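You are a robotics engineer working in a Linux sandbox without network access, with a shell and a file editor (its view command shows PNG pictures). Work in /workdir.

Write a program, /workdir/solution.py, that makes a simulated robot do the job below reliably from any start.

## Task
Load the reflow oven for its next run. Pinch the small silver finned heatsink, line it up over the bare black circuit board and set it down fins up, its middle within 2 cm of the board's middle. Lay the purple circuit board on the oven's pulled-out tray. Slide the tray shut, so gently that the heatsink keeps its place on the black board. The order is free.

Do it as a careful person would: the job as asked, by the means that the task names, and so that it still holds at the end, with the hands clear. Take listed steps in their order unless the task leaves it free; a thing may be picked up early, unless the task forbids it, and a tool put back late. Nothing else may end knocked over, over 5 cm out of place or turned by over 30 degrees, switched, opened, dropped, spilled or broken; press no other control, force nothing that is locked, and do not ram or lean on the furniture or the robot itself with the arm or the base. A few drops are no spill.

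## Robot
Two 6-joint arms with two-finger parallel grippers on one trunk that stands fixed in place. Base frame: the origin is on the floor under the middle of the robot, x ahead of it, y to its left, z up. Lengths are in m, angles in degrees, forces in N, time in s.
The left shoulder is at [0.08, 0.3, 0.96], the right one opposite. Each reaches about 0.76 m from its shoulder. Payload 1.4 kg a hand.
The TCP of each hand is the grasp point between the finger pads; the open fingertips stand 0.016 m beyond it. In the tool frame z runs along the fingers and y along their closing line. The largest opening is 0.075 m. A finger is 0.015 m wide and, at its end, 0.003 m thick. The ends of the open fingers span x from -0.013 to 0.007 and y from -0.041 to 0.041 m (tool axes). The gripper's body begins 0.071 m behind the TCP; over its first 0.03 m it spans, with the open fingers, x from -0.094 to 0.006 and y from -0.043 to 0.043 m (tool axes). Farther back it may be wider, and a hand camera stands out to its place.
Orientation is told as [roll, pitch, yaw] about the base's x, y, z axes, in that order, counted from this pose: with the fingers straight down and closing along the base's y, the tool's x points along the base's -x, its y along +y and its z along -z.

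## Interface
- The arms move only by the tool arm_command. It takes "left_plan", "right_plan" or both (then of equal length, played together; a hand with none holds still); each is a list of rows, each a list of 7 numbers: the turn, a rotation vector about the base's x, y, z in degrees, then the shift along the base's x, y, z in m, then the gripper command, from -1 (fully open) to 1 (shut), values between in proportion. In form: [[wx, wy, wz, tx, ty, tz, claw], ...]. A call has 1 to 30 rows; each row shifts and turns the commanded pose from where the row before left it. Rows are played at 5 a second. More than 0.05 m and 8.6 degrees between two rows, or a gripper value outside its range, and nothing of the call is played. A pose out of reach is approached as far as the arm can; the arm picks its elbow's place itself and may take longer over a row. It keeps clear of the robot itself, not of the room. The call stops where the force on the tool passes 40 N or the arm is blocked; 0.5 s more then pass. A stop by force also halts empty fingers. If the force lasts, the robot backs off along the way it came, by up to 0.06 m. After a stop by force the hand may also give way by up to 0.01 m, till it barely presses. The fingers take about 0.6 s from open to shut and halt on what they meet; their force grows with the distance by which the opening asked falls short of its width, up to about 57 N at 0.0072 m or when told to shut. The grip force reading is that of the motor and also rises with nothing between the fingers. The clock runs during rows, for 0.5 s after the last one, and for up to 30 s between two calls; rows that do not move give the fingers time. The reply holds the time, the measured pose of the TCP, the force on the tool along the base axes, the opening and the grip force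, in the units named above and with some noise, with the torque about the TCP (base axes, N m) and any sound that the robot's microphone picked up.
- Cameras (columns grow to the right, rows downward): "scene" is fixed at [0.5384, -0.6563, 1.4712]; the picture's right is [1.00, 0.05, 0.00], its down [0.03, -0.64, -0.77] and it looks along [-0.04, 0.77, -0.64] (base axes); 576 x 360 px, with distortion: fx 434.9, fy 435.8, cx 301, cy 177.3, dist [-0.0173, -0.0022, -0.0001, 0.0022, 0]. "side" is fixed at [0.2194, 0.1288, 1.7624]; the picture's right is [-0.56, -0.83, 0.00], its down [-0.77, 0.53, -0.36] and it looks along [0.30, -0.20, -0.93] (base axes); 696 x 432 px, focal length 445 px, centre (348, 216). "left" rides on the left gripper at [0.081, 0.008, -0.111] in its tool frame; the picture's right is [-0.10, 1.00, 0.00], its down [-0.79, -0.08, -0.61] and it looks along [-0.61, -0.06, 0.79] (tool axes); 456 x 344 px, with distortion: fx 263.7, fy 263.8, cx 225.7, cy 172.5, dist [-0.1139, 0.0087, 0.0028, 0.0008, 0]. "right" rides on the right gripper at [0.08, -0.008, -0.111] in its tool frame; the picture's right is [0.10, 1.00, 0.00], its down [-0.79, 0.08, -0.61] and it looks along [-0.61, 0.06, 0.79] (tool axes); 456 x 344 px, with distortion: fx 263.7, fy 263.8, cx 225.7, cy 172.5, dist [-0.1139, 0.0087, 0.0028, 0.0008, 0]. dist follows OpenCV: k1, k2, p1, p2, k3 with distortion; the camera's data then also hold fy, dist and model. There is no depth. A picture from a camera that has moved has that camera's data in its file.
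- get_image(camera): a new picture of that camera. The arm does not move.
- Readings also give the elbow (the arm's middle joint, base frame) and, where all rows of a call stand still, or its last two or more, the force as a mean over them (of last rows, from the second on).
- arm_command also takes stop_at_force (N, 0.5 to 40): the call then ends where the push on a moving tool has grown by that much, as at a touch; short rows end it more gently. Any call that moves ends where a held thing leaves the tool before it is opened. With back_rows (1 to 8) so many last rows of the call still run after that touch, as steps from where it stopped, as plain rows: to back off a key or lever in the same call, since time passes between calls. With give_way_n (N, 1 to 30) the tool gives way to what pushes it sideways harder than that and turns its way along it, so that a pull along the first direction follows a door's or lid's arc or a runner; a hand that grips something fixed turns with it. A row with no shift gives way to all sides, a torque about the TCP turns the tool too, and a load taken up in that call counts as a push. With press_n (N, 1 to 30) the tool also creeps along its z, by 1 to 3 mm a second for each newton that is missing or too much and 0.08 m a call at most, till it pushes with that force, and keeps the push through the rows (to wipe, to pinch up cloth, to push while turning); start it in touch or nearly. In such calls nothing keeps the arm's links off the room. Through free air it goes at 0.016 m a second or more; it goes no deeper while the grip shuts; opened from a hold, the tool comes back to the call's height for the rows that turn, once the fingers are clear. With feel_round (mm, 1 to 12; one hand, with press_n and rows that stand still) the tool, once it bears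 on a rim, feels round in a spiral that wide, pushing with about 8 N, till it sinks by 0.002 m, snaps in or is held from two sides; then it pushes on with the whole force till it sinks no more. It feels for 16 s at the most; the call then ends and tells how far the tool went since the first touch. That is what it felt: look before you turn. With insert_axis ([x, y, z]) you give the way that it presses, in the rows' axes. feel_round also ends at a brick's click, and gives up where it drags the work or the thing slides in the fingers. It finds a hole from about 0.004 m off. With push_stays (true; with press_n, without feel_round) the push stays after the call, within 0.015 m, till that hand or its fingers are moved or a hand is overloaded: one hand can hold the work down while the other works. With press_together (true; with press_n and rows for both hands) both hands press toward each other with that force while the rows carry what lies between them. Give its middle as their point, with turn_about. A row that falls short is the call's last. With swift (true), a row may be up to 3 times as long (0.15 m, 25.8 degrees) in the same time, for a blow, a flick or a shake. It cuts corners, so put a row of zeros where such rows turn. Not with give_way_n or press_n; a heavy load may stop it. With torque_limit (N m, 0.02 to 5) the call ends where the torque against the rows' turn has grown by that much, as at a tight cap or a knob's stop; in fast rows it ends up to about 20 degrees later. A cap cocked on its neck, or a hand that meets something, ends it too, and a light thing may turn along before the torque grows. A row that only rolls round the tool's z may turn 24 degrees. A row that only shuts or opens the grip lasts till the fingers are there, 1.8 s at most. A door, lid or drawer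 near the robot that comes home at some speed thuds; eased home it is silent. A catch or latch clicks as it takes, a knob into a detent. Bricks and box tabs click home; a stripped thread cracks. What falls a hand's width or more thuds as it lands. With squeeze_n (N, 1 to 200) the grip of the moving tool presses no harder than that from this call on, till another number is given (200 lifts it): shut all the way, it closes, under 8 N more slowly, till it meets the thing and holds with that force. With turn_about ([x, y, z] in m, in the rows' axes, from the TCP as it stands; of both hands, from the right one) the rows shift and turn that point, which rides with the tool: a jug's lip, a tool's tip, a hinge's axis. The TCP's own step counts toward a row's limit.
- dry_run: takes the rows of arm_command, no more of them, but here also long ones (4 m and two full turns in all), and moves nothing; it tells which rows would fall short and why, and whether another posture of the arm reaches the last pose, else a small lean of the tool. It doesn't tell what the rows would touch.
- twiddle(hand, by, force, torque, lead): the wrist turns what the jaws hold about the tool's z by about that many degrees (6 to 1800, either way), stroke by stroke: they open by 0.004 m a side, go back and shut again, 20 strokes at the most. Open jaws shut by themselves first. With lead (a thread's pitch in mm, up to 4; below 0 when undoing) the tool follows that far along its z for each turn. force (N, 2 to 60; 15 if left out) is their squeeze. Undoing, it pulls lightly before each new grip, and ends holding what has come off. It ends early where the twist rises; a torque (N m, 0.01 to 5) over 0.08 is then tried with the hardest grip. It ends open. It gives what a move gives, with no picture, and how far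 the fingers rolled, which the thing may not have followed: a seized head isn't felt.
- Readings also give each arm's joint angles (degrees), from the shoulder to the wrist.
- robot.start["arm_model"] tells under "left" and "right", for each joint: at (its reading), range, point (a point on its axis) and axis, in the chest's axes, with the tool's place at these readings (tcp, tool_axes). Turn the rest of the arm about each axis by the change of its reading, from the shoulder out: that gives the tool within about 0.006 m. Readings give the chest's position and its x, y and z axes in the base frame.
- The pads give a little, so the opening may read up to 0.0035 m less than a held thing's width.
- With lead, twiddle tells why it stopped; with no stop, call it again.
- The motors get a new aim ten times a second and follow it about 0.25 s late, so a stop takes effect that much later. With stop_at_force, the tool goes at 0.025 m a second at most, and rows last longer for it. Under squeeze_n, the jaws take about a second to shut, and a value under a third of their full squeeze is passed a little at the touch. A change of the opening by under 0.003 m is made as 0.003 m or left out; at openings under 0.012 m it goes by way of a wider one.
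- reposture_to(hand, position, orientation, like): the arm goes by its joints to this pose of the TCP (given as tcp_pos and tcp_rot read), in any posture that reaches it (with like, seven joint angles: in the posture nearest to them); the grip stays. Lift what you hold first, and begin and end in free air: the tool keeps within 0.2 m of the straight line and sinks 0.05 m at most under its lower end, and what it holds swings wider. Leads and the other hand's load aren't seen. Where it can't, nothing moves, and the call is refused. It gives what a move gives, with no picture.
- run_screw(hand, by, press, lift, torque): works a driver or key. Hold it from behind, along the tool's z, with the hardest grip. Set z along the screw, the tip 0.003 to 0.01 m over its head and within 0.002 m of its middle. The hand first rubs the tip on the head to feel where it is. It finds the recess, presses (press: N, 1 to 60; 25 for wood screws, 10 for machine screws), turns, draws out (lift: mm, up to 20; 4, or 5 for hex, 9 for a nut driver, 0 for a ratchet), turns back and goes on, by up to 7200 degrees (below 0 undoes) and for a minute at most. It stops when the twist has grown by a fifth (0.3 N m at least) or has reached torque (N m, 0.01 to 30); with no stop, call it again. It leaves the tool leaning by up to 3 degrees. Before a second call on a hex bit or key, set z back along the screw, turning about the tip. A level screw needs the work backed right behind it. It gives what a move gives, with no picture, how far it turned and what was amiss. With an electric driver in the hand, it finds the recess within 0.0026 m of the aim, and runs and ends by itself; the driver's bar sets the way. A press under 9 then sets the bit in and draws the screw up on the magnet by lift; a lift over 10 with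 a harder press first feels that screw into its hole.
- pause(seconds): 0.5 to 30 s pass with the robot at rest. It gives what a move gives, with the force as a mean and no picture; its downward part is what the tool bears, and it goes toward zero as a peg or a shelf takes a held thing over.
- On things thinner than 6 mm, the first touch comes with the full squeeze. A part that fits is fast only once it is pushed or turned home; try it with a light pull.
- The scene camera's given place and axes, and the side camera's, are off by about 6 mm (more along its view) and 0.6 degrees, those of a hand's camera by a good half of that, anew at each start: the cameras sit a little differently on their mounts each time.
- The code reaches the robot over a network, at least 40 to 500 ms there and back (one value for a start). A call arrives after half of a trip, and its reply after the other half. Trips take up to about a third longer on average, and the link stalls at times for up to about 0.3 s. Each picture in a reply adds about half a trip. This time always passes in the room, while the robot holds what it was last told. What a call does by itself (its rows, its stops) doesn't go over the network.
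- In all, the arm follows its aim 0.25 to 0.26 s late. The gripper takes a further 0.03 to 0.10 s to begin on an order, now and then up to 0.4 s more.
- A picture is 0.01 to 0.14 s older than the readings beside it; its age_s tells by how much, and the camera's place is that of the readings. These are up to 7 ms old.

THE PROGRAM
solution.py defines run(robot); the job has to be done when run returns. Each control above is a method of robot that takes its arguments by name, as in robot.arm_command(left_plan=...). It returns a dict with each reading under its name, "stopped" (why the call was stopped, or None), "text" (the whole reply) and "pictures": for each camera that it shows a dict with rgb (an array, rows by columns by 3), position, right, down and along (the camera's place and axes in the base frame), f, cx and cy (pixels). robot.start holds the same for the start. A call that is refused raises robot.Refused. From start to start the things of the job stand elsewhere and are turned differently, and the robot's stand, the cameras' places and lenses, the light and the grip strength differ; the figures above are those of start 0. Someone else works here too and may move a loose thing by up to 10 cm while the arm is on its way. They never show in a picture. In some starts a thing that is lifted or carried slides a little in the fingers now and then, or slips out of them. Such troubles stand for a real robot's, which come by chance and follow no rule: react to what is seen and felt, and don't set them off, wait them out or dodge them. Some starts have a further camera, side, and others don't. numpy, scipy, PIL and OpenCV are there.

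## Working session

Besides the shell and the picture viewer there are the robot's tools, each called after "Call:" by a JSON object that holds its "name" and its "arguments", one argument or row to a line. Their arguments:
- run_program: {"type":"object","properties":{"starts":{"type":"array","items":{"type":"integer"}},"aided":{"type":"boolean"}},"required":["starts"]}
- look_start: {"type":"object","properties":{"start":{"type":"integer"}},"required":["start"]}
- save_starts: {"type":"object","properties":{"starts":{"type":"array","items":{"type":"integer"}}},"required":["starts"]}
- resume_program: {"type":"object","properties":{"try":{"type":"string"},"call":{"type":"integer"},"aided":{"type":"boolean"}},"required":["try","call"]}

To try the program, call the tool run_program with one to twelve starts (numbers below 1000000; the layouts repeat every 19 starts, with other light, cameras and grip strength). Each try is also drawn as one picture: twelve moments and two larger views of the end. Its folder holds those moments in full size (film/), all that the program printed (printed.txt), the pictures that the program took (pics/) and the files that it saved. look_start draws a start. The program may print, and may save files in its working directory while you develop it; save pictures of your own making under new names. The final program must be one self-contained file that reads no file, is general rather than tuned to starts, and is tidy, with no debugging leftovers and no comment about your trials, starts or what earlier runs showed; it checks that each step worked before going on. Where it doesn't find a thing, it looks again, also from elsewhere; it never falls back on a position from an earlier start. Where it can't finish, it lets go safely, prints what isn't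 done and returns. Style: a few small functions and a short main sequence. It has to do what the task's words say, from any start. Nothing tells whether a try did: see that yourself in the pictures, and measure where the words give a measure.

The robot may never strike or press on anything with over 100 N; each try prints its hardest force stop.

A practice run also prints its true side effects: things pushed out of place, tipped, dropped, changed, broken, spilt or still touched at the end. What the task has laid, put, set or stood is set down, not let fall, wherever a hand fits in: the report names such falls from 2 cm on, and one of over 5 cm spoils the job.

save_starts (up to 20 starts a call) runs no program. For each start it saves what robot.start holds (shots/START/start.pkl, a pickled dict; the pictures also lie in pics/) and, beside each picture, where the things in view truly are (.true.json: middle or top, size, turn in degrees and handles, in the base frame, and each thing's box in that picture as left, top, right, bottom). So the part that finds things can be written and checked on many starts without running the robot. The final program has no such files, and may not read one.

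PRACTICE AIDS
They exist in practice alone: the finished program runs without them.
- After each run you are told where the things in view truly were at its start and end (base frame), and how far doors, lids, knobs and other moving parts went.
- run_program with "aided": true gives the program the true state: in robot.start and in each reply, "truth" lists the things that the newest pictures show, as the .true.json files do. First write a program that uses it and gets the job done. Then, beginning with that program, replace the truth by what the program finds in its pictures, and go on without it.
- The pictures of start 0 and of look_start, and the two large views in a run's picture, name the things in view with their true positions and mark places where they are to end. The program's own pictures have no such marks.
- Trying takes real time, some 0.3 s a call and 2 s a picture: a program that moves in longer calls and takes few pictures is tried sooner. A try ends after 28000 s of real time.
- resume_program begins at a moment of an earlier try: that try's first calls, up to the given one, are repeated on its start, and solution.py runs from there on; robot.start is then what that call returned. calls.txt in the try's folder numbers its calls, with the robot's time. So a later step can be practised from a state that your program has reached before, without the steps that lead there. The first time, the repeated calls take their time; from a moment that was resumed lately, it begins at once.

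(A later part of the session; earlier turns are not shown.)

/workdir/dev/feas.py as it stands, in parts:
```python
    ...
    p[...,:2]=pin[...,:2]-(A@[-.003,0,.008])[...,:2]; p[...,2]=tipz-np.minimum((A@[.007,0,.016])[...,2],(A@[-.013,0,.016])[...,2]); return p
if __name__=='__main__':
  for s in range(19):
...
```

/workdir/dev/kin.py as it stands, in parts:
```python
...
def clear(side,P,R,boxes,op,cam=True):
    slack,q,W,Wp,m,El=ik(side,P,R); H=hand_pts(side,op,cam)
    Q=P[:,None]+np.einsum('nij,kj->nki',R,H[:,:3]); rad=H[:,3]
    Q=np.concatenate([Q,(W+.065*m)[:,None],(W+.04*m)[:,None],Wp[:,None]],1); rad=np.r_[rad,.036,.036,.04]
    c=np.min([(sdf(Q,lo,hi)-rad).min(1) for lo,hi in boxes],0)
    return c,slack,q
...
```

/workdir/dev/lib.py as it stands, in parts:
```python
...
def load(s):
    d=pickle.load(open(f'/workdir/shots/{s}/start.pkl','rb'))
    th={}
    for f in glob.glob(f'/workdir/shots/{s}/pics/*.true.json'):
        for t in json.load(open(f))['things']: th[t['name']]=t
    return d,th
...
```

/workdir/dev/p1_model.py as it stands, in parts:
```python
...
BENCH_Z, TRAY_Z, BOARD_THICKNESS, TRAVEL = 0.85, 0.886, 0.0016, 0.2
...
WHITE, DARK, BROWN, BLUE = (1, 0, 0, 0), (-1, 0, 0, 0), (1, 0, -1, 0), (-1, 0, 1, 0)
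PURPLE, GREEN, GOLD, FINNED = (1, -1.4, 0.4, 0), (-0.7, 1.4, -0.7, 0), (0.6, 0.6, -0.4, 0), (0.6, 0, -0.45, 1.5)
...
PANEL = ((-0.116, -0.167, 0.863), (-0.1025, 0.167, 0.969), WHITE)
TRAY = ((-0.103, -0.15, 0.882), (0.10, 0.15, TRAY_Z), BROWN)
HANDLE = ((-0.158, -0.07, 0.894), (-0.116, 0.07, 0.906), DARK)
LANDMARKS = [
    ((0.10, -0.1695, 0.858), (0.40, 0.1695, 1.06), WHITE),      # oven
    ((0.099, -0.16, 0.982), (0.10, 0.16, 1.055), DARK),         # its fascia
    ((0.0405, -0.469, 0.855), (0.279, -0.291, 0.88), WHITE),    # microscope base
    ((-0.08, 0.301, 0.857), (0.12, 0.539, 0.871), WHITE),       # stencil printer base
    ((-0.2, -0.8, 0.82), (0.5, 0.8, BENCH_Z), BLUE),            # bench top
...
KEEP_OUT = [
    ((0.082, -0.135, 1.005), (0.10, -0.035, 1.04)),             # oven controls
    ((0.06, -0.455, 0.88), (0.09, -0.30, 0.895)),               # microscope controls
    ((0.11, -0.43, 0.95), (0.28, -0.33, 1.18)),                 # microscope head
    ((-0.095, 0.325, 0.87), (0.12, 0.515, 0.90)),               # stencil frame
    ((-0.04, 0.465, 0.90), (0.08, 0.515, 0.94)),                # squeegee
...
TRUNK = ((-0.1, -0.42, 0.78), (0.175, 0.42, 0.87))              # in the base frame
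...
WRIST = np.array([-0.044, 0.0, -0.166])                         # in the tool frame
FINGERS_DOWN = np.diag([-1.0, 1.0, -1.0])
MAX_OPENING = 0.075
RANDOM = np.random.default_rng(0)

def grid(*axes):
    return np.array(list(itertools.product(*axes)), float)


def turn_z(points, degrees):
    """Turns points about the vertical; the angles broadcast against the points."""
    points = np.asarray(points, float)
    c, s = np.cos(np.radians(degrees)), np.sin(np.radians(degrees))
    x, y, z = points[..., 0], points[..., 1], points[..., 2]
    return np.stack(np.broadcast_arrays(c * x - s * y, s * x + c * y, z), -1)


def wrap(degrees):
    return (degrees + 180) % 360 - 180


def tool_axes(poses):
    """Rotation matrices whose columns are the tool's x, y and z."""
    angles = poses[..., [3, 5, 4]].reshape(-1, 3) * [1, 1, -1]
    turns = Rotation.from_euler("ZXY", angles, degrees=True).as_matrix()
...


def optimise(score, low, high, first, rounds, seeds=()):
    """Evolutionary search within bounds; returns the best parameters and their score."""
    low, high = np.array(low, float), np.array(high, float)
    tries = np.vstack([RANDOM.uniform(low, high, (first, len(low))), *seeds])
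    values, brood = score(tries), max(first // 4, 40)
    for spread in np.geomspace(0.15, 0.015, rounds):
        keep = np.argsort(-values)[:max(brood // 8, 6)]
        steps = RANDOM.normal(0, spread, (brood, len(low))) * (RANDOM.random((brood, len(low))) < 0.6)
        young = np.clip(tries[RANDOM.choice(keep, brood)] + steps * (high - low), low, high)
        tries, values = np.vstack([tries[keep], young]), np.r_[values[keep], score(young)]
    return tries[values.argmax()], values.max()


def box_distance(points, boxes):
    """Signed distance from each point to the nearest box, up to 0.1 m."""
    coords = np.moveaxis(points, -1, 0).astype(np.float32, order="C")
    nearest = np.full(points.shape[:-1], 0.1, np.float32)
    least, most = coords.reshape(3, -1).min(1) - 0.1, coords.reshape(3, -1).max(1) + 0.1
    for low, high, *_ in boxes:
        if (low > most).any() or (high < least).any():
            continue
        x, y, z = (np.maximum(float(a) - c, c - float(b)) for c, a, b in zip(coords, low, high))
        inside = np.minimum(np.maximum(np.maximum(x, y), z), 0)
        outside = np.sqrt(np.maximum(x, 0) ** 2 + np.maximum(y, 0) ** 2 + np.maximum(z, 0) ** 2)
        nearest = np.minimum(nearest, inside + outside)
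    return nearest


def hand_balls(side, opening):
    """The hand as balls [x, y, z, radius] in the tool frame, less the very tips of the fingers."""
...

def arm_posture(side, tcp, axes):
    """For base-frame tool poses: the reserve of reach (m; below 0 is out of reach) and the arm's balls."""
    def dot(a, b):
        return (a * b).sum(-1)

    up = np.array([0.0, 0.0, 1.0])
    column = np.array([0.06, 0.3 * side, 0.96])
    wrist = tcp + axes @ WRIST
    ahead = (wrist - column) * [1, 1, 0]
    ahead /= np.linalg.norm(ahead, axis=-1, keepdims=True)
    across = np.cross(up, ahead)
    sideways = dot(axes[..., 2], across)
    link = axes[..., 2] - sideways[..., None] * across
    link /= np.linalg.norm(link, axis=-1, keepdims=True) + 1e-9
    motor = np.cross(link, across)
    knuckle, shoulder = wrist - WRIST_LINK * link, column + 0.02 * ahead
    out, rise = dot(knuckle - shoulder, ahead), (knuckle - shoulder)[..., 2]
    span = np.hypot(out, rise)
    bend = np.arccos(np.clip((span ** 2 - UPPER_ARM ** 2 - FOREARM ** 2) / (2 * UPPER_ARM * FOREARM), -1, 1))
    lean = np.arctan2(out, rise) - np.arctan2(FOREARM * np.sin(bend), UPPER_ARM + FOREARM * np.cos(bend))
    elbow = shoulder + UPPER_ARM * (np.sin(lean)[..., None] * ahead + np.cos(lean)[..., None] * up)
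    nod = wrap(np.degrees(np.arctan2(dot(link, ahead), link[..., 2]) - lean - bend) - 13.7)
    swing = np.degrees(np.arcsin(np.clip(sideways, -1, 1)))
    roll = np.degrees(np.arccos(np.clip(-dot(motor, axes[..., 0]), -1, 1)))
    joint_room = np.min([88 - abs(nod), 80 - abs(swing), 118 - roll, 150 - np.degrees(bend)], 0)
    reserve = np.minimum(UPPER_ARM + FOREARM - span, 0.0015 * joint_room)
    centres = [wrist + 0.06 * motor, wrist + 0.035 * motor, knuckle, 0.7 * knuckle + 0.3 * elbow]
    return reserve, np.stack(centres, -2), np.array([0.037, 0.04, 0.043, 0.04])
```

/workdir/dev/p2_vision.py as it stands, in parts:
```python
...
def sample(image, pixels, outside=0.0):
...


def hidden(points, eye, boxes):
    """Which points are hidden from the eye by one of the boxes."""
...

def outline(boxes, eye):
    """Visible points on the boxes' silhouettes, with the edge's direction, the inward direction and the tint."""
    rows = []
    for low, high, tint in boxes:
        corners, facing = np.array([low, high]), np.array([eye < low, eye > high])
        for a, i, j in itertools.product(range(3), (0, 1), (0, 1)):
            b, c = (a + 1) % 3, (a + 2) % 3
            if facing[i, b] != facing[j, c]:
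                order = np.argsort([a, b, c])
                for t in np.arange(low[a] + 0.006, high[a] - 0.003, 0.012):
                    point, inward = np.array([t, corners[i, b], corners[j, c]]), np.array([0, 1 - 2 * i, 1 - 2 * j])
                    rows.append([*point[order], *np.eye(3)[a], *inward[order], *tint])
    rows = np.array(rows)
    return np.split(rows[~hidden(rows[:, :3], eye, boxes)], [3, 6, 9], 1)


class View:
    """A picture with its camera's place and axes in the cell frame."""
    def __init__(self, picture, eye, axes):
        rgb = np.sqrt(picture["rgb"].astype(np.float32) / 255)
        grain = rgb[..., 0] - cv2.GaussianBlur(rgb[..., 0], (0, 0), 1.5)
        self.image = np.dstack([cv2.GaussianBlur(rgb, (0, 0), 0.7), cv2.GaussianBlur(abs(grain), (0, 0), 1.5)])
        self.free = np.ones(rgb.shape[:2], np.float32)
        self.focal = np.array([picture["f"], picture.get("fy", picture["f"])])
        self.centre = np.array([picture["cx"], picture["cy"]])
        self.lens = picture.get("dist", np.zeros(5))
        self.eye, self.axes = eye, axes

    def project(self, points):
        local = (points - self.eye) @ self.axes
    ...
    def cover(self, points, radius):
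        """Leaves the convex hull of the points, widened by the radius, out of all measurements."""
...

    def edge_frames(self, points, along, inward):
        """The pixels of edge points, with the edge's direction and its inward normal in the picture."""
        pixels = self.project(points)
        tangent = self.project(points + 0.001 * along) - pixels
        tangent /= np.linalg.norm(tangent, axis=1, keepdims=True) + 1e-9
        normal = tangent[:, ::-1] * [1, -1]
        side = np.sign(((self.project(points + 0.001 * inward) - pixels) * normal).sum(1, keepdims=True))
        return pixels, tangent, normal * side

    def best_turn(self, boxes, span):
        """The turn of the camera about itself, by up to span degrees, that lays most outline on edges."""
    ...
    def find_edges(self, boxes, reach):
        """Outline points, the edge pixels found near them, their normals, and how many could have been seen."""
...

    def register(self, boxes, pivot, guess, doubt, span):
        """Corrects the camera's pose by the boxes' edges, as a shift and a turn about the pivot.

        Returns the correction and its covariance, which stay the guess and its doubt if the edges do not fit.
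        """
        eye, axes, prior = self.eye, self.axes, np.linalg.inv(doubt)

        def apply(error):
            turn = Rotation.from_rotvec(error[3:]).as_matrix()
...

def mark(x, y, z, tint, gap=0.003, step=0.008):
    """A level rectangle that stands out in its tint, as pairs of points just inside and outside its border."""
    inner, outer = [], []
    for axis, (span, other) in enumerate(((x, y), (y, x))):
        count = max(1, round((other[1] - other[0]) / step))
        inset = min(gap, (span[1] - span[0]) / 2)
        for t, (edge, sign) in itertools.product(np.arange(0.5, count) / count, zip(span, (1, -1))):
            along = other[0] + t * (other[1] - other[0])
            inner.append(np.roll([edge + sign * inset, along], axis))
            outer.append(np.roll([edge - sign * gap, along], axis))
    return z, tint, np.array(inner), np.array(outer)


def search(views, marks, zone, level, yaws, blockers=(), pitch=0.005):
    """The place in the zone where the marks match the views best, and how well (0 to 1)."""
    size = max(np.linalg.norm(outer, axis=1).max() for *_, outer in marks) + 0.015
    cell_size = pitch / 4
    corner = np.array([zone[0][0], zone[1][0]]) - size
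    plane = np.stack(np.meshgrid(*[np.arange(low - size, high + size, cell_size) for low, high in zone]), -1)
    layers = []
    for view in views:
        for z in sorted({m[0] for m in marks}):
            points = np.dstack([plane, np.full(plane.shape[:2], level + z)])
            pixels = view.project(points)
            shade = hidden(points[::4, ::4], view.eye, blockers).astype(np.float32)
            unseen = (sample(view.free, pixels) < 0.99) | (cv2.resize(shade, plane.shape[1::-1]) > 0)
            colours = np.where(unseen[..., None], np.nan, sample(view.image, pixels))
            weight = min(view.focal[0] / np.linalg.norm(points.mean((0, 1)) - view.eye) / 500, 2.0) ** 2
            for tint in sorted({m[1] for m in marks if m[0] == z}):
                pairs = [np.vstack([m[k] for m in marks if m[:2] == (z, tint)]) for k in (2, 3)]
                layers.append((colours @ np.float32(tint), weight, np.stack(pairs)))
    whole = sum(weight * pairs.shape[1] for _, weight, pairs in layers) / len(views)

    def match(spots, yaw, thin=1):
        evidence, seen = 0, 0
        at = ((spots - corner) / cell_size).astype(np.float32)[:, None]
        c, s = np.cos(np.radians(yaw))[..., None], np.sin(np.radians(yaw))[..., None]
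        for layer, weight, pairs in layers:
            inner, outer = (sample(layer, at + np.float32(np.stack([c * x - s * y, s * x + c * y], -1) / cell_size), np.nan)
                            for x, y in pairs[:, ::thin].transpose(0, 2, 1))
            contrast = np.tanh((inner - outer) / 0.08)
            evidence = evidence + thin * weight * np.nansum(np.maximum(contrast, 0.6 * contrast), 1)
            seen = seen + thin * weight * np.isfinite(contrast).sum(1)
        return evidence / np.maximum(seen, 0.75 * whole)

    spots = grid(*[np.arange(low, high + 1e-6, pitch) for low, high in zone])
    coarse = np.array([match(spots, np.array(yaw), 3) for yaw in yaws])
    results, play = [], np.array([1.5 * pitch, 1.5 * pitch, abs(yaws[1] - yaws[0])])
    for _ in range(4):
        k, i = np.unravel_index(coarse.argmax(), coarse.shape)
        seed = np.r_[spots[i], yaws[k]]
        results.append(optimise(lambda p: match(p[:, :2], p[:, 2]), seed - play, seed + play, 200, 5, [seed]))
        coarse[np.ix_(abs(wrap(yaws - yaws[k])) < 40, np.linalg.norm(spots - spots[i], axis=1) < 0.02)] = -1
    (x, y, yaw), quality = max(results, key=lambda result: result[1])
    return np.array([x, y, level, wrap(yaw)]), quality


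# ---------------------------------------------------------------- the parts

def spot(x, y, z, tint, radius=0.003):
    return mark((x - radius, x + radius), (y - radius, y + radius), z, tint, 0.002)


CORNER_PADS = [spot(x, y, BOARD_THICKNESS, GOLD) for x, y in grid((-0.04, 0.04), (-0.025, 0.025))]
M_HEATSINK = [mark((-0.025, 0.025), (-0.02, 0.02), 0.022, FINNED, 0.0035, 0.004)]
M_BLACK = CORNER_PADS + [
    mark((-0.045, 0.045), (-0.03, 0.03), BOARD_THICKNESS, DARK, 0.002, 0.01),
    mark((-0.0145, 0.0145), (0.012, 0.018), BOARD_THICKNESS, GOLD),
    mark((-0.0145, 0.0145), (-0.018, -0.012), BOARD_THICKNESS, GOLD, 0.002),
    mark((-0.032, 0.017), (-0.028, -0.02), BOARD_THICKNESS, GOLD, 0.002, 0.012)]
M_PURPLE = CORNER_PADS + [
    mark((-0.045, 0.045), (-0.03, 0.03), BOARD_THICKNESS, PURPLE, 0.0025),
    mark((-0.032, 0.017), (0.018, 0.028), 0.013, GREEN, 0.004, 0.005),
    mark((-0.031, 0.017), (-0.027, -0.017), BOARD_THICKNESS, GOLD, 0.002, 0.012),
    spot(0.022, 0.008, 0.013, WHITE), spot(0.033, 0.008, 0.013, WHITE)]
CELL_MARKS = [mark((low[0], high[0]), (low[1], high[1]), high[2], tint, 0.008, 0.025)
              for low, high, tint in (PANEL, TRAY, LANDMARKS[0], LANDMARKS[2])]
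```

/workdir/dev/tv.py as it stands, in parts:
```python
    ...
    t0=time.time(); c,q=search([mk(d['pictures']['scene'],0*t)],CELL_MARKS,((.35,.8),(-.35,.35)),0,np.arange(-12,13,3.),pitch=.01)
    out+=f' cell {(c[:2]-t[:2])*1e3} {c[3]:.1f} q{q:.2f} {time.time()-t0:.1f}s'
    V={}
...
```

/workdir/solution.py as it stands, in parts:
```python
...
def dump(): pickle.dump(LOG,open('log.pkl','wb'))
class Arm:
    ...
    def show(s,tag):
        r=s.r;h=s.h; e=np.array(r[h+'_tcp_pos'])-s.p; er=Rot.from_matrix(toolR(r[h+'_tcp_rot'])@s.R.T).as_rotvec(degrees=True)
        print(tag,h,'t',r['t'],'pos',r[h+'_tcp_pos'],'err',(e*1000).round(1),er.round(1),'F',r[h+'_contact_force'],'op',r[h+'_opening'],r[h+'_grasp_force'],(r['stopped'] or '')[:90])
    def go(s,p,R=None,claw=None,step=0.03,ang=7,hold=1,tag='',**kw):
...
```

View /workdir/start0/pics/000_scene.png

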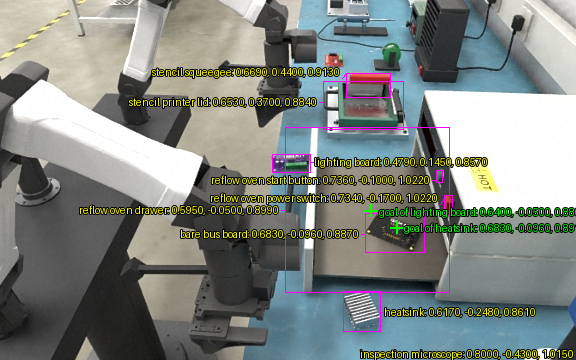

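View /workdir/start0/pics/000_side.png

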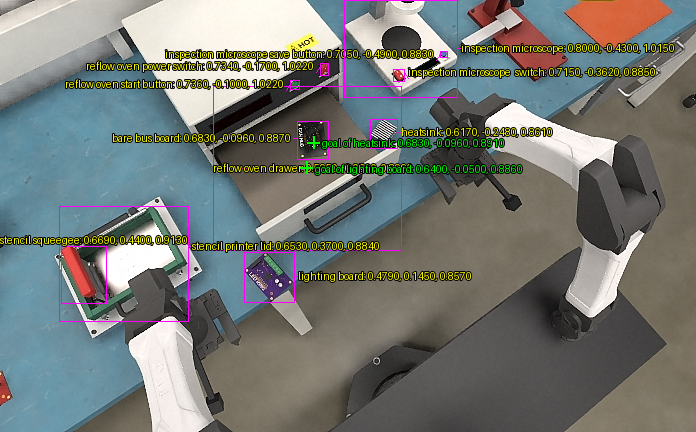

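```bash
cd /workdir/dev; python feas.py; cat e3.py; cat ../runs/004_start12/printed.txt | cut -c1-200 | head -40; ls ../runs/004_start12 ../runs/004_start12/pics | head -40; python - <<'E'
import lib
import numpy as np
for s in range(19):
    d,th=lib.load(s); t=np.array(th['reflow oven tray']['top'])*[1,1,0]
    print(s,'tray',t[:2].round(2),*[(n[:4],(np.array(th[n]['centre'])-t)[:2].round(3).tolist(),round(th[n]['yaw'])) for n in('heatsink','bare bus board','lighting board')], 'R',np.round(d['right_tcp_pos'],2),np.round(d['right_tcp_rot']),'L',np.round(d['left_tcp_pos'],2),np.round(d['left_tcp_rot']), np.round(d['pictures']['scene']['position'],2))
E
```

```text
def press(A,f,n=8,tag='press'):
    A.r=keep(tag,A.robot.arm_command(**{A.h+'_plan':[[0]*6+[A.claw]]*n},press_n=f,insert_axis=[0,0,-1])); A.show(tag); 
    print('    ',[l for l in A.r['text'].split('\n') if not l.startswith(('left_','right_','t:','chest','left j'))])
    A.sync()
def run(robot):
    keep('start',robot.start); T=things(robot.start)
    hs,bb,pb=[np.array(T[n]['centre']) for n in('heatsink','bare bus board','lighting board')]
    L,Rr=Arm(robot,'left'),Arm(robot,'right')
    Rr.go([.45,-.3,.97],aim(0,25),tag='v')
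    Rr.go([.62,-.13,.95],aim(30,45),tag='v')
    z=[]
    for dz in [-.002]*9+[.002]*12+[-.002]*10:
        r=keep('st',robot.arm_command(right_plan=[[0,0,0,0,0,dz,-1]])); Rr.p=Rr.p+[0,0,dz]; Rr.r=r
        z.append((round(Rr.p[2]*1000),*((np.array(r['right_tcp_pos'])-Rr.p)*1000).round(1).tolist(),r['right_contact_force'][2]))
    print(z)
    Rr.go([.62,-.13,.89],tag='v'); press(Rr,3,12); Rr.pic(tag='onbench'); Rr.go(Rr.p,tag='still'); Rr.go(Rr.p+[0,0,.05],tag='up')
    L.go([.4,.3,.96],aim(0,20),tag='up')
    L.go(pb+[0,0,.06],aim(0,25),claw=1,tag='over')
    a=np.radians(T['lighting board']['yaw']); ex=np.array([np.cos(a),np.sin(a),0]); ey=np.array([-np.sin(a),np.cos(a),0])
    for u,v in((0,-.01),(0,.022),(0,-.022),(0,-.05)):
        q=pb+u*ex+v*ey-L.R[:,2]*[.016,.016,0]
        L.go([q[0],q[1],.892],tag='over'); press(L,3,12,tag=f'touch {u} {v}'); L.pic(tag='touch')
        L.go([q[0],q[1],.9],tag='up')
    dump()
v right t 1.7 pos [0.4499, -0.3021, 0.9682] err [-0.1 -2.1 -1.8] [-0.3  0.6 -0.1] F [2.4, -0.6, 0.6] op 0.0749 0.1 
v right t 4.4 pos [0.6195, -0.1328, 0.9546] err [-0.5 -2.8  4.6] [ 0.  -0.5 -0.4] F [-7.8, -1.7, -2.0] op 0.0749 0.0 
[(948, -0.4, -2.6, 6.6, 1.3), (946, 0.7, -2.3, 9.1, 1.3), (944, 0.9, -2.3, 10.3, 1.4), (942, 0.9, -2.4, 9.9, 2.0), (940, 1.2, -2.3, 10.5, 2.5), (938, 1.0, -2.3, 10.9, 2.7), (936, 0.9, -2.1, 8.2, 2.6),
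v right t 35.3 pos [0.6218, -0.1316, 0.8974] err [ 1.8 -1.6  7.4] [-0.1 -0.6 -0.4] F [2.1, 0.7, 1.7] op 0.0749 0.0 
press right t 38.5 pos [0.6256, -0.1299, 0.879] err [  5.6   0.1 -11. ] [ 0.4 -1.8 -0.2] F [-0.6, 0.1, 3.0] op 0.0749 0.1 
     ["right joints allow a turn about the tool's z of: [130.0, -110.0]"]
still right t 40.0 pos [0.6256, -0.1299, 0.879] err [0. 0. 0.] [0. 0. 0.] F [-0.9, -0.4, 3.4] op 0.0749 0.0 
up right t 41.3 pos [0.6187, -0.1318, 0.8957] err [ -6.9  -1.9 -33.3] [-0.9  3.2  0.1] F [1.1, 0.2, -2.2] op 0.0749 0.1 
up left t 43.1 pos [0.3974, 0.3, 0.9554] err [-2.6  0.  -4.6] [ 0.3  1.  -0.2] F [-0.4, 0.2, -1.6] op 0.0749 0.1 
over left t 45.4 pos [0.5707, 0.343, 0.9205] err [ 0.7 -2.   3.5] [ 0.2 -0.4  0.3] F [-8.0, -1.0, -1.3] op 0.0 38.2 
over left t 46.6 pos [0.5556, 0.3389, 0.8834] err [-0.2  0.6 -8.6] [-0.   1.4  0.2] F [6.8, 1.3, -0.2] op 0.0 38.6 
touch 0 -0.01 left t 49.7 pos [0.5564, 0.3382, 0.872] err [  0.6  -0.1 -20. ] [0.1 0.6 0.1] F [7.0, 1.5, 5.0] op 0.0 38.8 
     []
up left t 51.3 pos [0.5523, 0.3382, 0.8833] err [ -3.5  -0.1 -16.7] [-0.1  1.1 -0. ] F [0.4, 0.0, -3.6] op 0.0 38.6 
over left t 52.6 pos [0.5797, 0.3576, 0.8896] err [-0.  -2.1 -2.4] [ 0.3 -0.8  0.2] F [-3.9, -0.5, -2.4] op 0.0 37.7 
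touch 0 0.022 left t 55.8 pos [0.5821, 0.3579, 0.8828] err [ 2.4 -1.8 -9.2] [ 0.4 -1.3  0.2] F [4.7, -0.6, 6.2] op 0.0 38.0 
     []
up left t 57.3 pos [0.577, 0.3592, 0.8829] err [ -2.7  -0.5 -17.1] [-0.2  1.1  0. ] F [-1.8, 0.1, -0.8] op 0.0 38.2 
over left t 58.6 pos [0.544, 0.3311, 0.8734] err [ -2.7   1.  -18.6] [-0.5  1.4 -0.4] F [5.8, 0.1, 1.3] op 0.0 37.6 
touch 0 -0.022 left t 61.8 pos [0.5435, 0.3309, 0.8714] err [ -3.2   0.8 -20.6] [-0.5  0.9 -0.4] F [4.7, 0.0, 4.9] op 0.0 38.1 
     []
up left t 63.3 pos [0.5434, 0.3309, 0.8851] err [ -3.3   0.8 -14.9] [ 0.   0.7 -0. ] F [-1.6, 0.2, -1.1] op 0.0 38.9 
over left t 64.5 pos [0.5265, 0.3121, 0.8791] err [  0.4   0.5 -12.9] [-0.3  0.6 -0.1] F [5.6, 0.4, 0.9] op 0.0 38.4 
touch 0 -0.05 left t 67.6 pos [0.5272, 0.3117, 0.8699] err [  1.1   0.1 -22.1] [-0.3 -0.2 -0. ] F [4.7, -0.1, 4.6] op 0.0 38.3 
     []
up left t 69.3 pos [0.5224, 0.3116, 0.8813] err [ -3.7   0.  -18.7] [-0.   1.4  0. ] F [0.3, 1.1, -2.5] op 0.0 38.8 
../runs/004_start12:
calls.txt
film
film.png
log.pkl
pics
printed.txt
solution.py

../runs/004_start12/pics:
000_left.json
000_left.png
000_right.json
000_right.png
000_scene.json
000_scene.png
000_side.json
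000_side.png
042_right.json
042_right.png
051_left.json
051_left.png
056_left.json
056_left.png
061_left.json
061_left.png
066_left.json
066_left.png
0 tray [ 0.64 -0.05] ('heat', [-0.023, -0.198], 110) ('bare', [0.043, -0.046], 153) ('ligh', [-0.161, 0.195], -171) R [ 0.39 -0.3   0.88] [-0.  1.  1.] L [0.4  0.3  0.89] [-0.  0. -0.] [ 0.54 -0.66  1.47]
1 tray [0.54 0.15] ('heat', [-0.126, -0.238], 65) ('bare', [0.009, -0.108], -84) ('ligh', [-0.056, 0.211], -165) R [ 0.4  -0.3   0.88] [0. 0. 0.] L [0.31 0.3  0.88] [ 0.  0. -0.] [0.43 0.81 1.93]
2 tray [0.59 0.  ] ('heat', [-0.006, -0.181], 63) ('bare', [0.019, 0.025], 119) ('ligh', [-0.153, 0.262], 112) R [ 0.4  -0.3   0.88] [-0. -0.  0.] L [0.4  0.3  0.88] [-0. -0.  0.] [ 0.75 -0.42  1.6 ]
3 tray [0.59 0.  ] ('heat', [-0.135, -0.339], 133) ('bare', [-0.013, 0.017], 112) ('ligh', [-0.157, 0.238], -47) R [ 0.32 -0.54  0.89] [-1. -0. -0.] L [0.4  0.3  0.88] [-0. -0. -0.] [ 0.87 -0.53  1.68]
4 tray [0.49 0.1 ] ('heat', [-0.084, -0.356], -10) ('bare', [0.006, 0.016], -49) ('ligh', [-0.046, 0.206], -104) R [ 0.3  -0.3   0.88] [ 0.  1. -0.] L [0.4  0.3  0.89] [ 0. -0. -0.] [ 0.68 -0.64  1.42]
5 tray [ 0.59 -0.05] ('heat', [0.004, -0.35], -85) ('bare', [0.043, -0.006], 158) ('ligh', [-0.022, 0.19], -139) R [ 0.3  -0.56  0.89] [-1. -0. -0.] L [0.39 0.3  0.89] [-0.  1.  0.] [0.4  0.52 1.69]
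6 tray [0.59 0.  ] ('heat', [-0.019, -0.347], 16) ('bare', [0.024, -0.011], 158) ('ligh', [-0.157, 0.207], 158) R [ 0.32 -0.55  0.89] [-1. -0.  0.] L [0.4  0.3  0.88] [ 0.  0. -0.] [ 0.72 -0.54  1.75]
7 tray [0.59 0.05] ('heat', [-0.14, -0.377], 17) ('bare', [-0.031, 0.006], -3) ('ligh', [-0.13, 0.266], -91) R [ 0.27 -0.46  0.88] [-0.  1. -0.] L [0.4  0.3  0.89] [-0. -0. -0.] [0.64 0.57 1.65]
8 tray [ 0.54 -0.05] ('heat', [-0.034, -0.2], -113) ('bare', [-0.037, -0.023], 100) ('ligh', [-0.039, 0.25], 84) R [ 0.4  -0.3   0.88] [-0.  0. -0.] L [0.39 0.3  0.89] [-0.  1. -0.] [ 0.85 -0.81  1.69]
9 tray [ 0.59 -0.05] ('heat', [-0.15, -0.231], -166) ('bare', [-0.027, -0.113], -145) ('ligh', [-0.134, 0.247], 117) R [ 0.3  -0.56  0.89] [-1. -0. -0.] L [0.4  0.3  0.89] [ 0. -0. -0.] [ 0.83 -0.68  1.64]
10 tray [0.59 0.  ] ('heat', [-0.034, -0.255], 103) ('bare', [0.011, -0.031], 129) ('ligh', [-0.12, 0.25], 3) R [ 0.4  -0.3   0.88] [-0. -0.  1.] L [0.4  0.3  0.89] [ 0. -0. -1.] [ 0.61 -0.67  1.42]
11 tray [ 0.64 -0.05] ('heat', [-0.091, -0.364], 106) ('bare', [-0.015, -0.1], -168) ('ligh', [-0.032, 0.251], 154) R [ 0.29 -0.57  0.89] [-1.  0. -0.] L [0.4  0.3  0.89] [ 0. -0.  0.] [0.56 0.63 1.58]
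12 tray [0.59 0.1 ] ('heat', [-0.132, -0.336], -23) ('bare', [0.046, -0.114], 101) ('ligh', [-0.02, 0.245], -48) R [ 0.4  -0.3   0.88] [-0. -0.  0.] L [0.31 0.3  0.88] [ 0. -0. -0.] [0.52 0.74 1.51]
13 tray [0.64 0.05] ('heat', [-0.127, -0.374], -30) ('bare', [0.037, -0.026], -117) ('ligh', [-0.036, 0.192], -59) R [ 0.34 -0.53  0.89] [-1.  0. -0.] L [0.4  0.3  0.89] [-0.  0. -0.] [ 0.8  -1.11  1.73]
14 tray [0.64 0.  ] ('heat', [-0.079, -0.361], -53) ('bare', [-0.036, -0.112], 96) ('ligh', [-0.161, 0.372], -171) R [ 0.32 -0.54  0.89] [-1.  0. -0.] L [0.4  0.3  0.89] [-0.  0. -0.] [0.73 0.73 1.5 ]
15 tray [0.59 0.05] ('heat', [-0.104, -0.339], 70) ('bare', [0.032, -0.006], -78) ('ligh', [-0.166, 0.151], 62) R [ 0.27 -0.47  0.88] [-0.  1. -0.] L [0.4  0.3  0.89] [0. 0. 0.] [ 0.68 -0.78  1.49]
16 tray [0.54 0.15] ('heat', [-0.079, -0.326], 149) ('bare', [-0.029, -0.035], -132) ('ligh', [-0.048, 0.212], 135) R [ 0.4  -0.3   0.88] [ 0. -0.  1.] L [0.31 0.3  0.88] [-0.  0. -0.] [0.82 0.94 1.7 ]
17 tray [0.54 0.15] ('heat', [-0.17, -0.305], -123) ('bare', [0.016, -0.052], 11) ('ligh', [-0.092, 0.218], -113) R [ 0.4  -0.3   0.88] [ 0. -0. -0.] L [0.3  0.3  0.89] [-0.  0. -0.] [0.76 0.84 1.82]
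18 tray [0.59 0.  ] ('heat', [-0.032, -0.192], 97) ('bare', [-0.008, -0.026], -154) ('ligh', [-0.17, 0.102], 109) R [ 0.4  -0.3   0.88] [-0. -0.  1.] L [0.4  0.3  0.89] [-0. -0. -0.] [0.79 0.5  1.47]Traceback (most recent call last):
  File "/workdir/dev/feas.py", line 21, in <module>
    p=tcp(hs[:3]+turn_z([-back,0,0],yaw),yaw,pitch,.857); c,r=margins(-1,t,p,.07); c=np.where(r>.008,c,-1); i=c.argmax()
  File "/workdir/dev/feas.py", line 11, in tcp
    p=np.zeros(np.broadcast(yaw,pitch).shape+(5,)); p[...,3]=yaw;p[...,4]=pitch; A=tool_axes(p)
                                                                                   ~~~~~~~~~^^^
  File "/workdir/dev/p1_model.py", line 71, in tool_axes
    angles = poses[..., [3, 5, 4]].reshape(-1, 3) * [1, 1, -1]
             ~~~~~^^^^^^^^^^^^^^^^
IndexError: index 5 is out of bounds for axis 1 with size 5
```

```bash
cd /workdir/dev && python - <<'E'
s=open('p2_vision.py').read()
# register: the view already carries its best guess; blockers hide outline points
s=s.replace('''def outline(boxes, eye):
    """Visible points on the boxes' silhouettes, with the edge's direction, the inward direction and the tint."""''','''def outline(boxes, eye):
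    """Visible points on the boxes' silhouettes, with the edge's direction, the inward direction and the tint."""''')
s=s.replace("return np.split(rows[~hidden(rows[:, :3], eye, boxes)], [3, 6, 9], 1)","return np.split(rows[~hidden(rows[:, :3], eye, boxes + KEEP_OUT)], [3, 6, 9], 1)")
a=s.index("    def register("); b=s.index("def mark(")
s=s[:a]+'''    def register(self, boxes, pivot, doubt):
        """Corrects the camera's pose by the boxes' edges, as a shift and a turn about the pivot.

        Returns the correction and its covariance; these stay zero and the doubt if the edges do not fit.
        """
        eye, axes, prior = self.eye, self.axes, np.linalg.inv(doubt)

        def apply(error):
            turn = Rotation.from_rotvec(error[3:]).as_matrix()
            self.eye, self.axes = pivot + error[:3] + turn @ (eye - pivot), turn @ axes

        def misfit(error):
            apply(error)
            return ((self.project(points) - found) * normal).sum(1)

        spread = np.sqrt(np.diag(doubt))
        turn = self.best_turn(boxes, min(np.degrees(2 * spread[3:].max() + 3 * spread[:3].max()), 7.0))
        error = np.r_[eye - pivot - turn.apply(eye - pivot), turn.as_rotvec()]
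        for reach in (6, 4, 3, 2, 2):
            apply(error)
            points, found, normal, visible = self.find_edges(boxes, reach)
            for _ in range(3):
                residual = misfit(error)
                slope = np.stack([(misfit(error + 1e-4 * step) - residual) / 1e-4 for step in np.eye(6)], 1)
                weight = 0.25 / (1 + (4 * residual / reach) ** 2) ** 2
                certainty = slope.T @ (slope * weight[:, None]) + prior
                error = error - np.linalg.solve(certainty, slope.T @ (weight * residual) + prior @ error)
        self.fit = (abs(misfit(error)) < 1).sum(), visible, error @ prior @ error
        self.registered = self.fit[0] >= max(15, 0.3 * visible) and error @ prior @ error < 40
        if not self.registered:
            apply(np.zeros(6))
            return np.zeros(6), doubt
        return error, np.linalg.inv(certainty)


'''+s[b:]
s=s.replace("        self.eye, self.axes = eye, axes\n\n    def project","        self.eye, self.axes, self.registered = eye, axes, True\n\n    def project")
a=s.index("def search("); b=s.index("# ---------------------------------------------------------------- the parts")
s=s[:a]+'''def search(views, marks, zone, level, yaws, blockers=(), pitch=0.005):
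    """The place in the zone where the marks match the views best, and how well (0 to 1)."""
    size = max(np.linalg.norm(outer, axis=1).max() for *_, outer in marks) + 0.015
    cell_size = pitch / 4
    corner = np.array([zone[0][0], zone[1][0]]) - size
    plane = np.stack(np.meshgrid(*[np.arange(low - size, high + size, cell_size) for low, high in zone]), -1)
    groups = []
    for z in sorted({m[0] for m in marks}):
        points = np.dstack([plane, np.full(plane.shape[:2], level + z)])
        plans = [view.rectify(points, blockers) for view in views]
        for tint in sorted({m[1] for m in marks if m[0] == z}):
            pairs = np.stack([np.vstack([m[k] for m in marks if m[:2] == (z, tint)]) for k in (2, 3)])
            groups.append((pairs, [plan @ np.float32(tint) for plan in plans]))

    def match(spots, yaw, thin=1):
        at = ((spots - corner) / cell_size).astype(np.float32)[:, None]
        c, s = np.cos(np.radians(yaw))[..., None], np.sin(np.radians(yaw))[..., None]
        weights = [view.sharpness(np.c_[spots, np.full(len(spots), level)])[:, None] for view in views]
        evidence, seen, count = 0, 0, 0
        for pairs, layers in groups:
            inner, outer = (at + np.float32(np.stack([c * x - s * y, s * x + c * y], -1) / cell_size)
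                            for x, y in pairs[:, ::thin].transpose(0, 2, 1))
            total, heard = 0, 1e-9
            for layer, weight in zip(layers, weights):
                contrast = np.tanh((sample(layer, inner, np.nan) - sample(layer, outer, np.nan)) / 0.08)
                visible = np.isfinite(contrast)
                total = total + weight * np.where(visible, np.maximum(contrast, 0.6 * contrast), 0)
                heard = heard + weight * visible
            evidence, seen = evidence + (total / heard).sum(1), seen + (heard > 1e-6).sum(1)
            count += inner.shape[1]
        return evidence / np.maximum(seen, 0.8 * count)

    spots = grid(*[np.arange(low, high + 1e-6, pitch) for low, high in zone])
    coarse = np.array([match(spots, np.array(yaw), 3) for yaw in yaws])
    results, play = [], np.array([1.5 * pitch, 1.5 * pitch, abs(yaws[1] - yaws[0])])
    for _ in range(5):
        k, i = np.unravel_index(coarse.argmax(), coarse.shape)
        seed = np.r_[spots[i], yaws[k]]
        results.append(optimise(lambda p: -match(p[:, :2], p[:, 2]), seed - play, seed + play, 200, 5, [seed]))
        coarse[np.ix_(abs(wrap(yaws - yaws[k])) < 40, np.linalg.norm(spots - spots[i], axis=1) < 0.02)] = -1
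    (x, y, yaw), cost = min(results, key=lambda result: result[1])
    return np.array([x, y, level, wrap(yaw)]), -cost
'''
s=s.replace('''    def edge_frames(''','''    def rectify(self, points, blockers):
        """The picture's channels at a grid of points; not a number where they cannot be seen."""
        pixels = self.project(points)
        shade = hidden(points[::4, ::4], self.eye, blockers).astype(np.float32)
        unseen = (sample(self.free, pixels) < 0.99) | (cv2.resize(shade, points.shape[1::-1]) > 0)
        return np.where(unseen[..., None], np.float32("nan"), sample(self.image, pixels))

    def sharpness(self, points):
        """How finely a level surface is pictured at these points; about 1 for the fixed cameras."""
        distance = np.linalg.norm(points - self.eye, axis=-1)
        return np.float32((self.focal[0] / distance / 450) ** 2 * abs(self.eye[2] - points[..., 2]) / distance)

    def edge_frames(''')
s+='''

# ---------------------------------------------------------------- the parts

@dataclass
class Grip:
    """A way to pinch a part, in the part's frame."""
    point: tuple        # where the pads close
    heading: float      # the hand's yaw
    width: float
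    opening: float      # of the fingers on their way in
    height: float       # of the fingertips over the part's foot
    play: float         # how far the pinch may move toward the hand


@dataclass(eq=False)
class Part:
    name: str
    size: tuple
    marks: list
    grips: list
    period: float = 360
    place: np.ndarray = None

    def points(self, places, counts=(3, 3, 2)):
        """A grid of points through the part's box, for each place."""
        spans = [np.linspace(-s / 2, s / 2, n) for s, n in zip(self.size[:2], counts)]
        local = grid(*spans, np.linspace(0, self.size[2], counts[2]))
        return places[..., None, :3] + turn_z(local, places[..., 3:])

    def distance(self, points):
        length, width, height = self.size
        box = (-length / 2, -width / 2, 0), (length / 2, width / 2, height)
        return box_distance(turn_z(points - self.place[:3], -self.place[3]), [box])


def spot(x, y, z, tint, radius=0.003):
    return mark((x - radius, x + radius), (y - radius, y + radius), z, tint, 0.002)


def make_parts():
    """The heatsink, the black board and the purple board, none of them found yet."""
    top = BOARD_THICKNESS
    pads = [spot(x, y, top, GOLD) for x, y in grid((-0.04, 0.04), (-0.025, 0.025))]
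    heatsink = Part("heatsink", (0.05, 0.04, 0.022),
                    [mark((-0.025, 0.025), (-0.02, 0.02), 0.022, FINNED, 0.0035, 0.004)],
                    [Grip((0, 0, 0), heading, 0.04, 0.064, 0.007, 0.012) for heading in (0, 180)] +
                    [Grip((0, 0, 0), heading, 0.05, 0.072, 0.007, 0.008) for heading in (90, 270)], 180)
    black = Part("black board", (0.09, 0.06, top), pads + [
        mark((-0.045, 0.045), (-0.03, 0.03), top, DARK, 0.002, 0.01),
        mark((-0.0145, 0.0145), (0.012, 0.018), top, GOLD),
        mark((-0.0145, 0.0145), (-0.018, -0.012), top, GOLD, 0.002),
        mark((-0.032, 0.017), (-0.028, -0.02), top, GOLD, 0.002, 0.012)], [])
    purple = Part("purple board", (0.09, 0.06, 0.014), pads + [
        mark((-0.045, 0.045), (-0.03, 0.03), top, PURPLE, 0.0025),
        mark((-0.032, 0.017), (0.018, 0.028), 0.013, GREEN, 0.004, 0.005),
        mark((-0.031, 0.017), (-0.027, -0.017), top, GOLD, 0.002, 0.012),
        spot(0.022, 0.008, 0.013, WHITE), spot(0.033, 0.008, 0.013, WHITE)],
        [Grip((-0.006, 0.023, 0), heading, 0.01, 0.032, 0.004, 0.012) for heading in (0, 180)] +
        [Grip((-0.038, -0.0015, 0), heading, 0.008, 0.032, 0.003, 0.004) for heading in (90, 270)])
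    return heatsink, black, purple
'''
open('p2_vision.py','w').write(s)

s=open('p1_model.py').read()
a=s.index("def optimise("); b=s.index("def box_distance(")
s=s[:a]+'''def optimise(cost, low, high, first, rounds, seeds=()):
    """Evolutionary search within bounds; returns the cheapest parameters and their cost."""
    low, high = np.array(low, float), np.array(high, float)
    tries = np.clip(np.vstack([RANDOM.uniform(low, high, (first, len(low))), *seeds]), low, high)
    values, brood = cost(tries), max(first // 4, 40)
    for spread in np.geomspace(0.2, 0.015, rounds):
        keep = np.argsort(values)[:max(brood // 8, 6)]
        steps = RANDOM.normal(0, spread, (brood, len(low))) * (RANDOM.random((brood, len(low))) < 0.6)
        young = np.clip(tries[RANDOM.choice(keep, brood)] + steps * (high - low), low, high)
        tries, values = np.vstack([tries[keep], young]), np.r_[values[keep], cost(young)]
    return tries[values.argmin()], values.min()


def risk(gaps, scale=0.006):
    """The cost of a set of clearances: 1 for each that is nil, fading as it grows."""
    return (np.exp(-np.maximum(gaps, 0) / scale) + 10 * np.maximum(-gaps, 0) / scale).sum(-1)


'''+s[b:]
s=s.replace('''def arm_posture(''','''def hand_hulls(opening):
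    """Convex sets of tool-frame points that together cover the hand."""
    finger = [(0.007, 0.016, 0.003), (-0.013, 0.016, 0.003), (0.007, -0.04, 0.03), (-0.088, -0.04, 0.022),
              (0.007, -0.06, 0.032), (-0.088, -0.06, 0.022)]
    hulls = [np.array([(x, sign * (opening / 2 + out), z) for x, z, thickness in finger for out in (0, thickness)])
             for sign in (-1, 1)]
    return hulls + [grid((-0.094, 0.006), (-0.045, 0.045), (-0.071, -0.101)),
                    grid((-0.025, 0.006), (-0.045, 0.045), (-0.053, -0.07))]


def fingertips(opening):
    return grid((-0.013, 0.007), (-opening / 2 - 0.003, opening / 2 + 0.003), (0.016,))


def arm_posture(''')
s=s.replace("FINGERS_DOWN = np.diag","""EYE = np.array([0.08, 0.0, -0.111])                             # the hand's camera
SIGHT = np.array([-0.61, 0.0, 0.79])                            # and its line of sight
PINCH = np.array([-0.003, 0.0, 0.008])                          # where the pads take a low thing
FINGERS_DOWN = np.diag""")
open('p1_model.py','w').write(s)
E
cat > p3_robot.py <<'E'


# ---------------------------------------------------------------- the cell as seen, and the hands

class Setback(Exception):
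    """A step did not work out; the job may go on after a fresh look."""


def camera_pose(picture):
    axes = np.array([picture["right"], picture["down"], picture["along"]]).T
    return np.array(picture["position"]), Rotation.from_matrix(axes).as_matrix()


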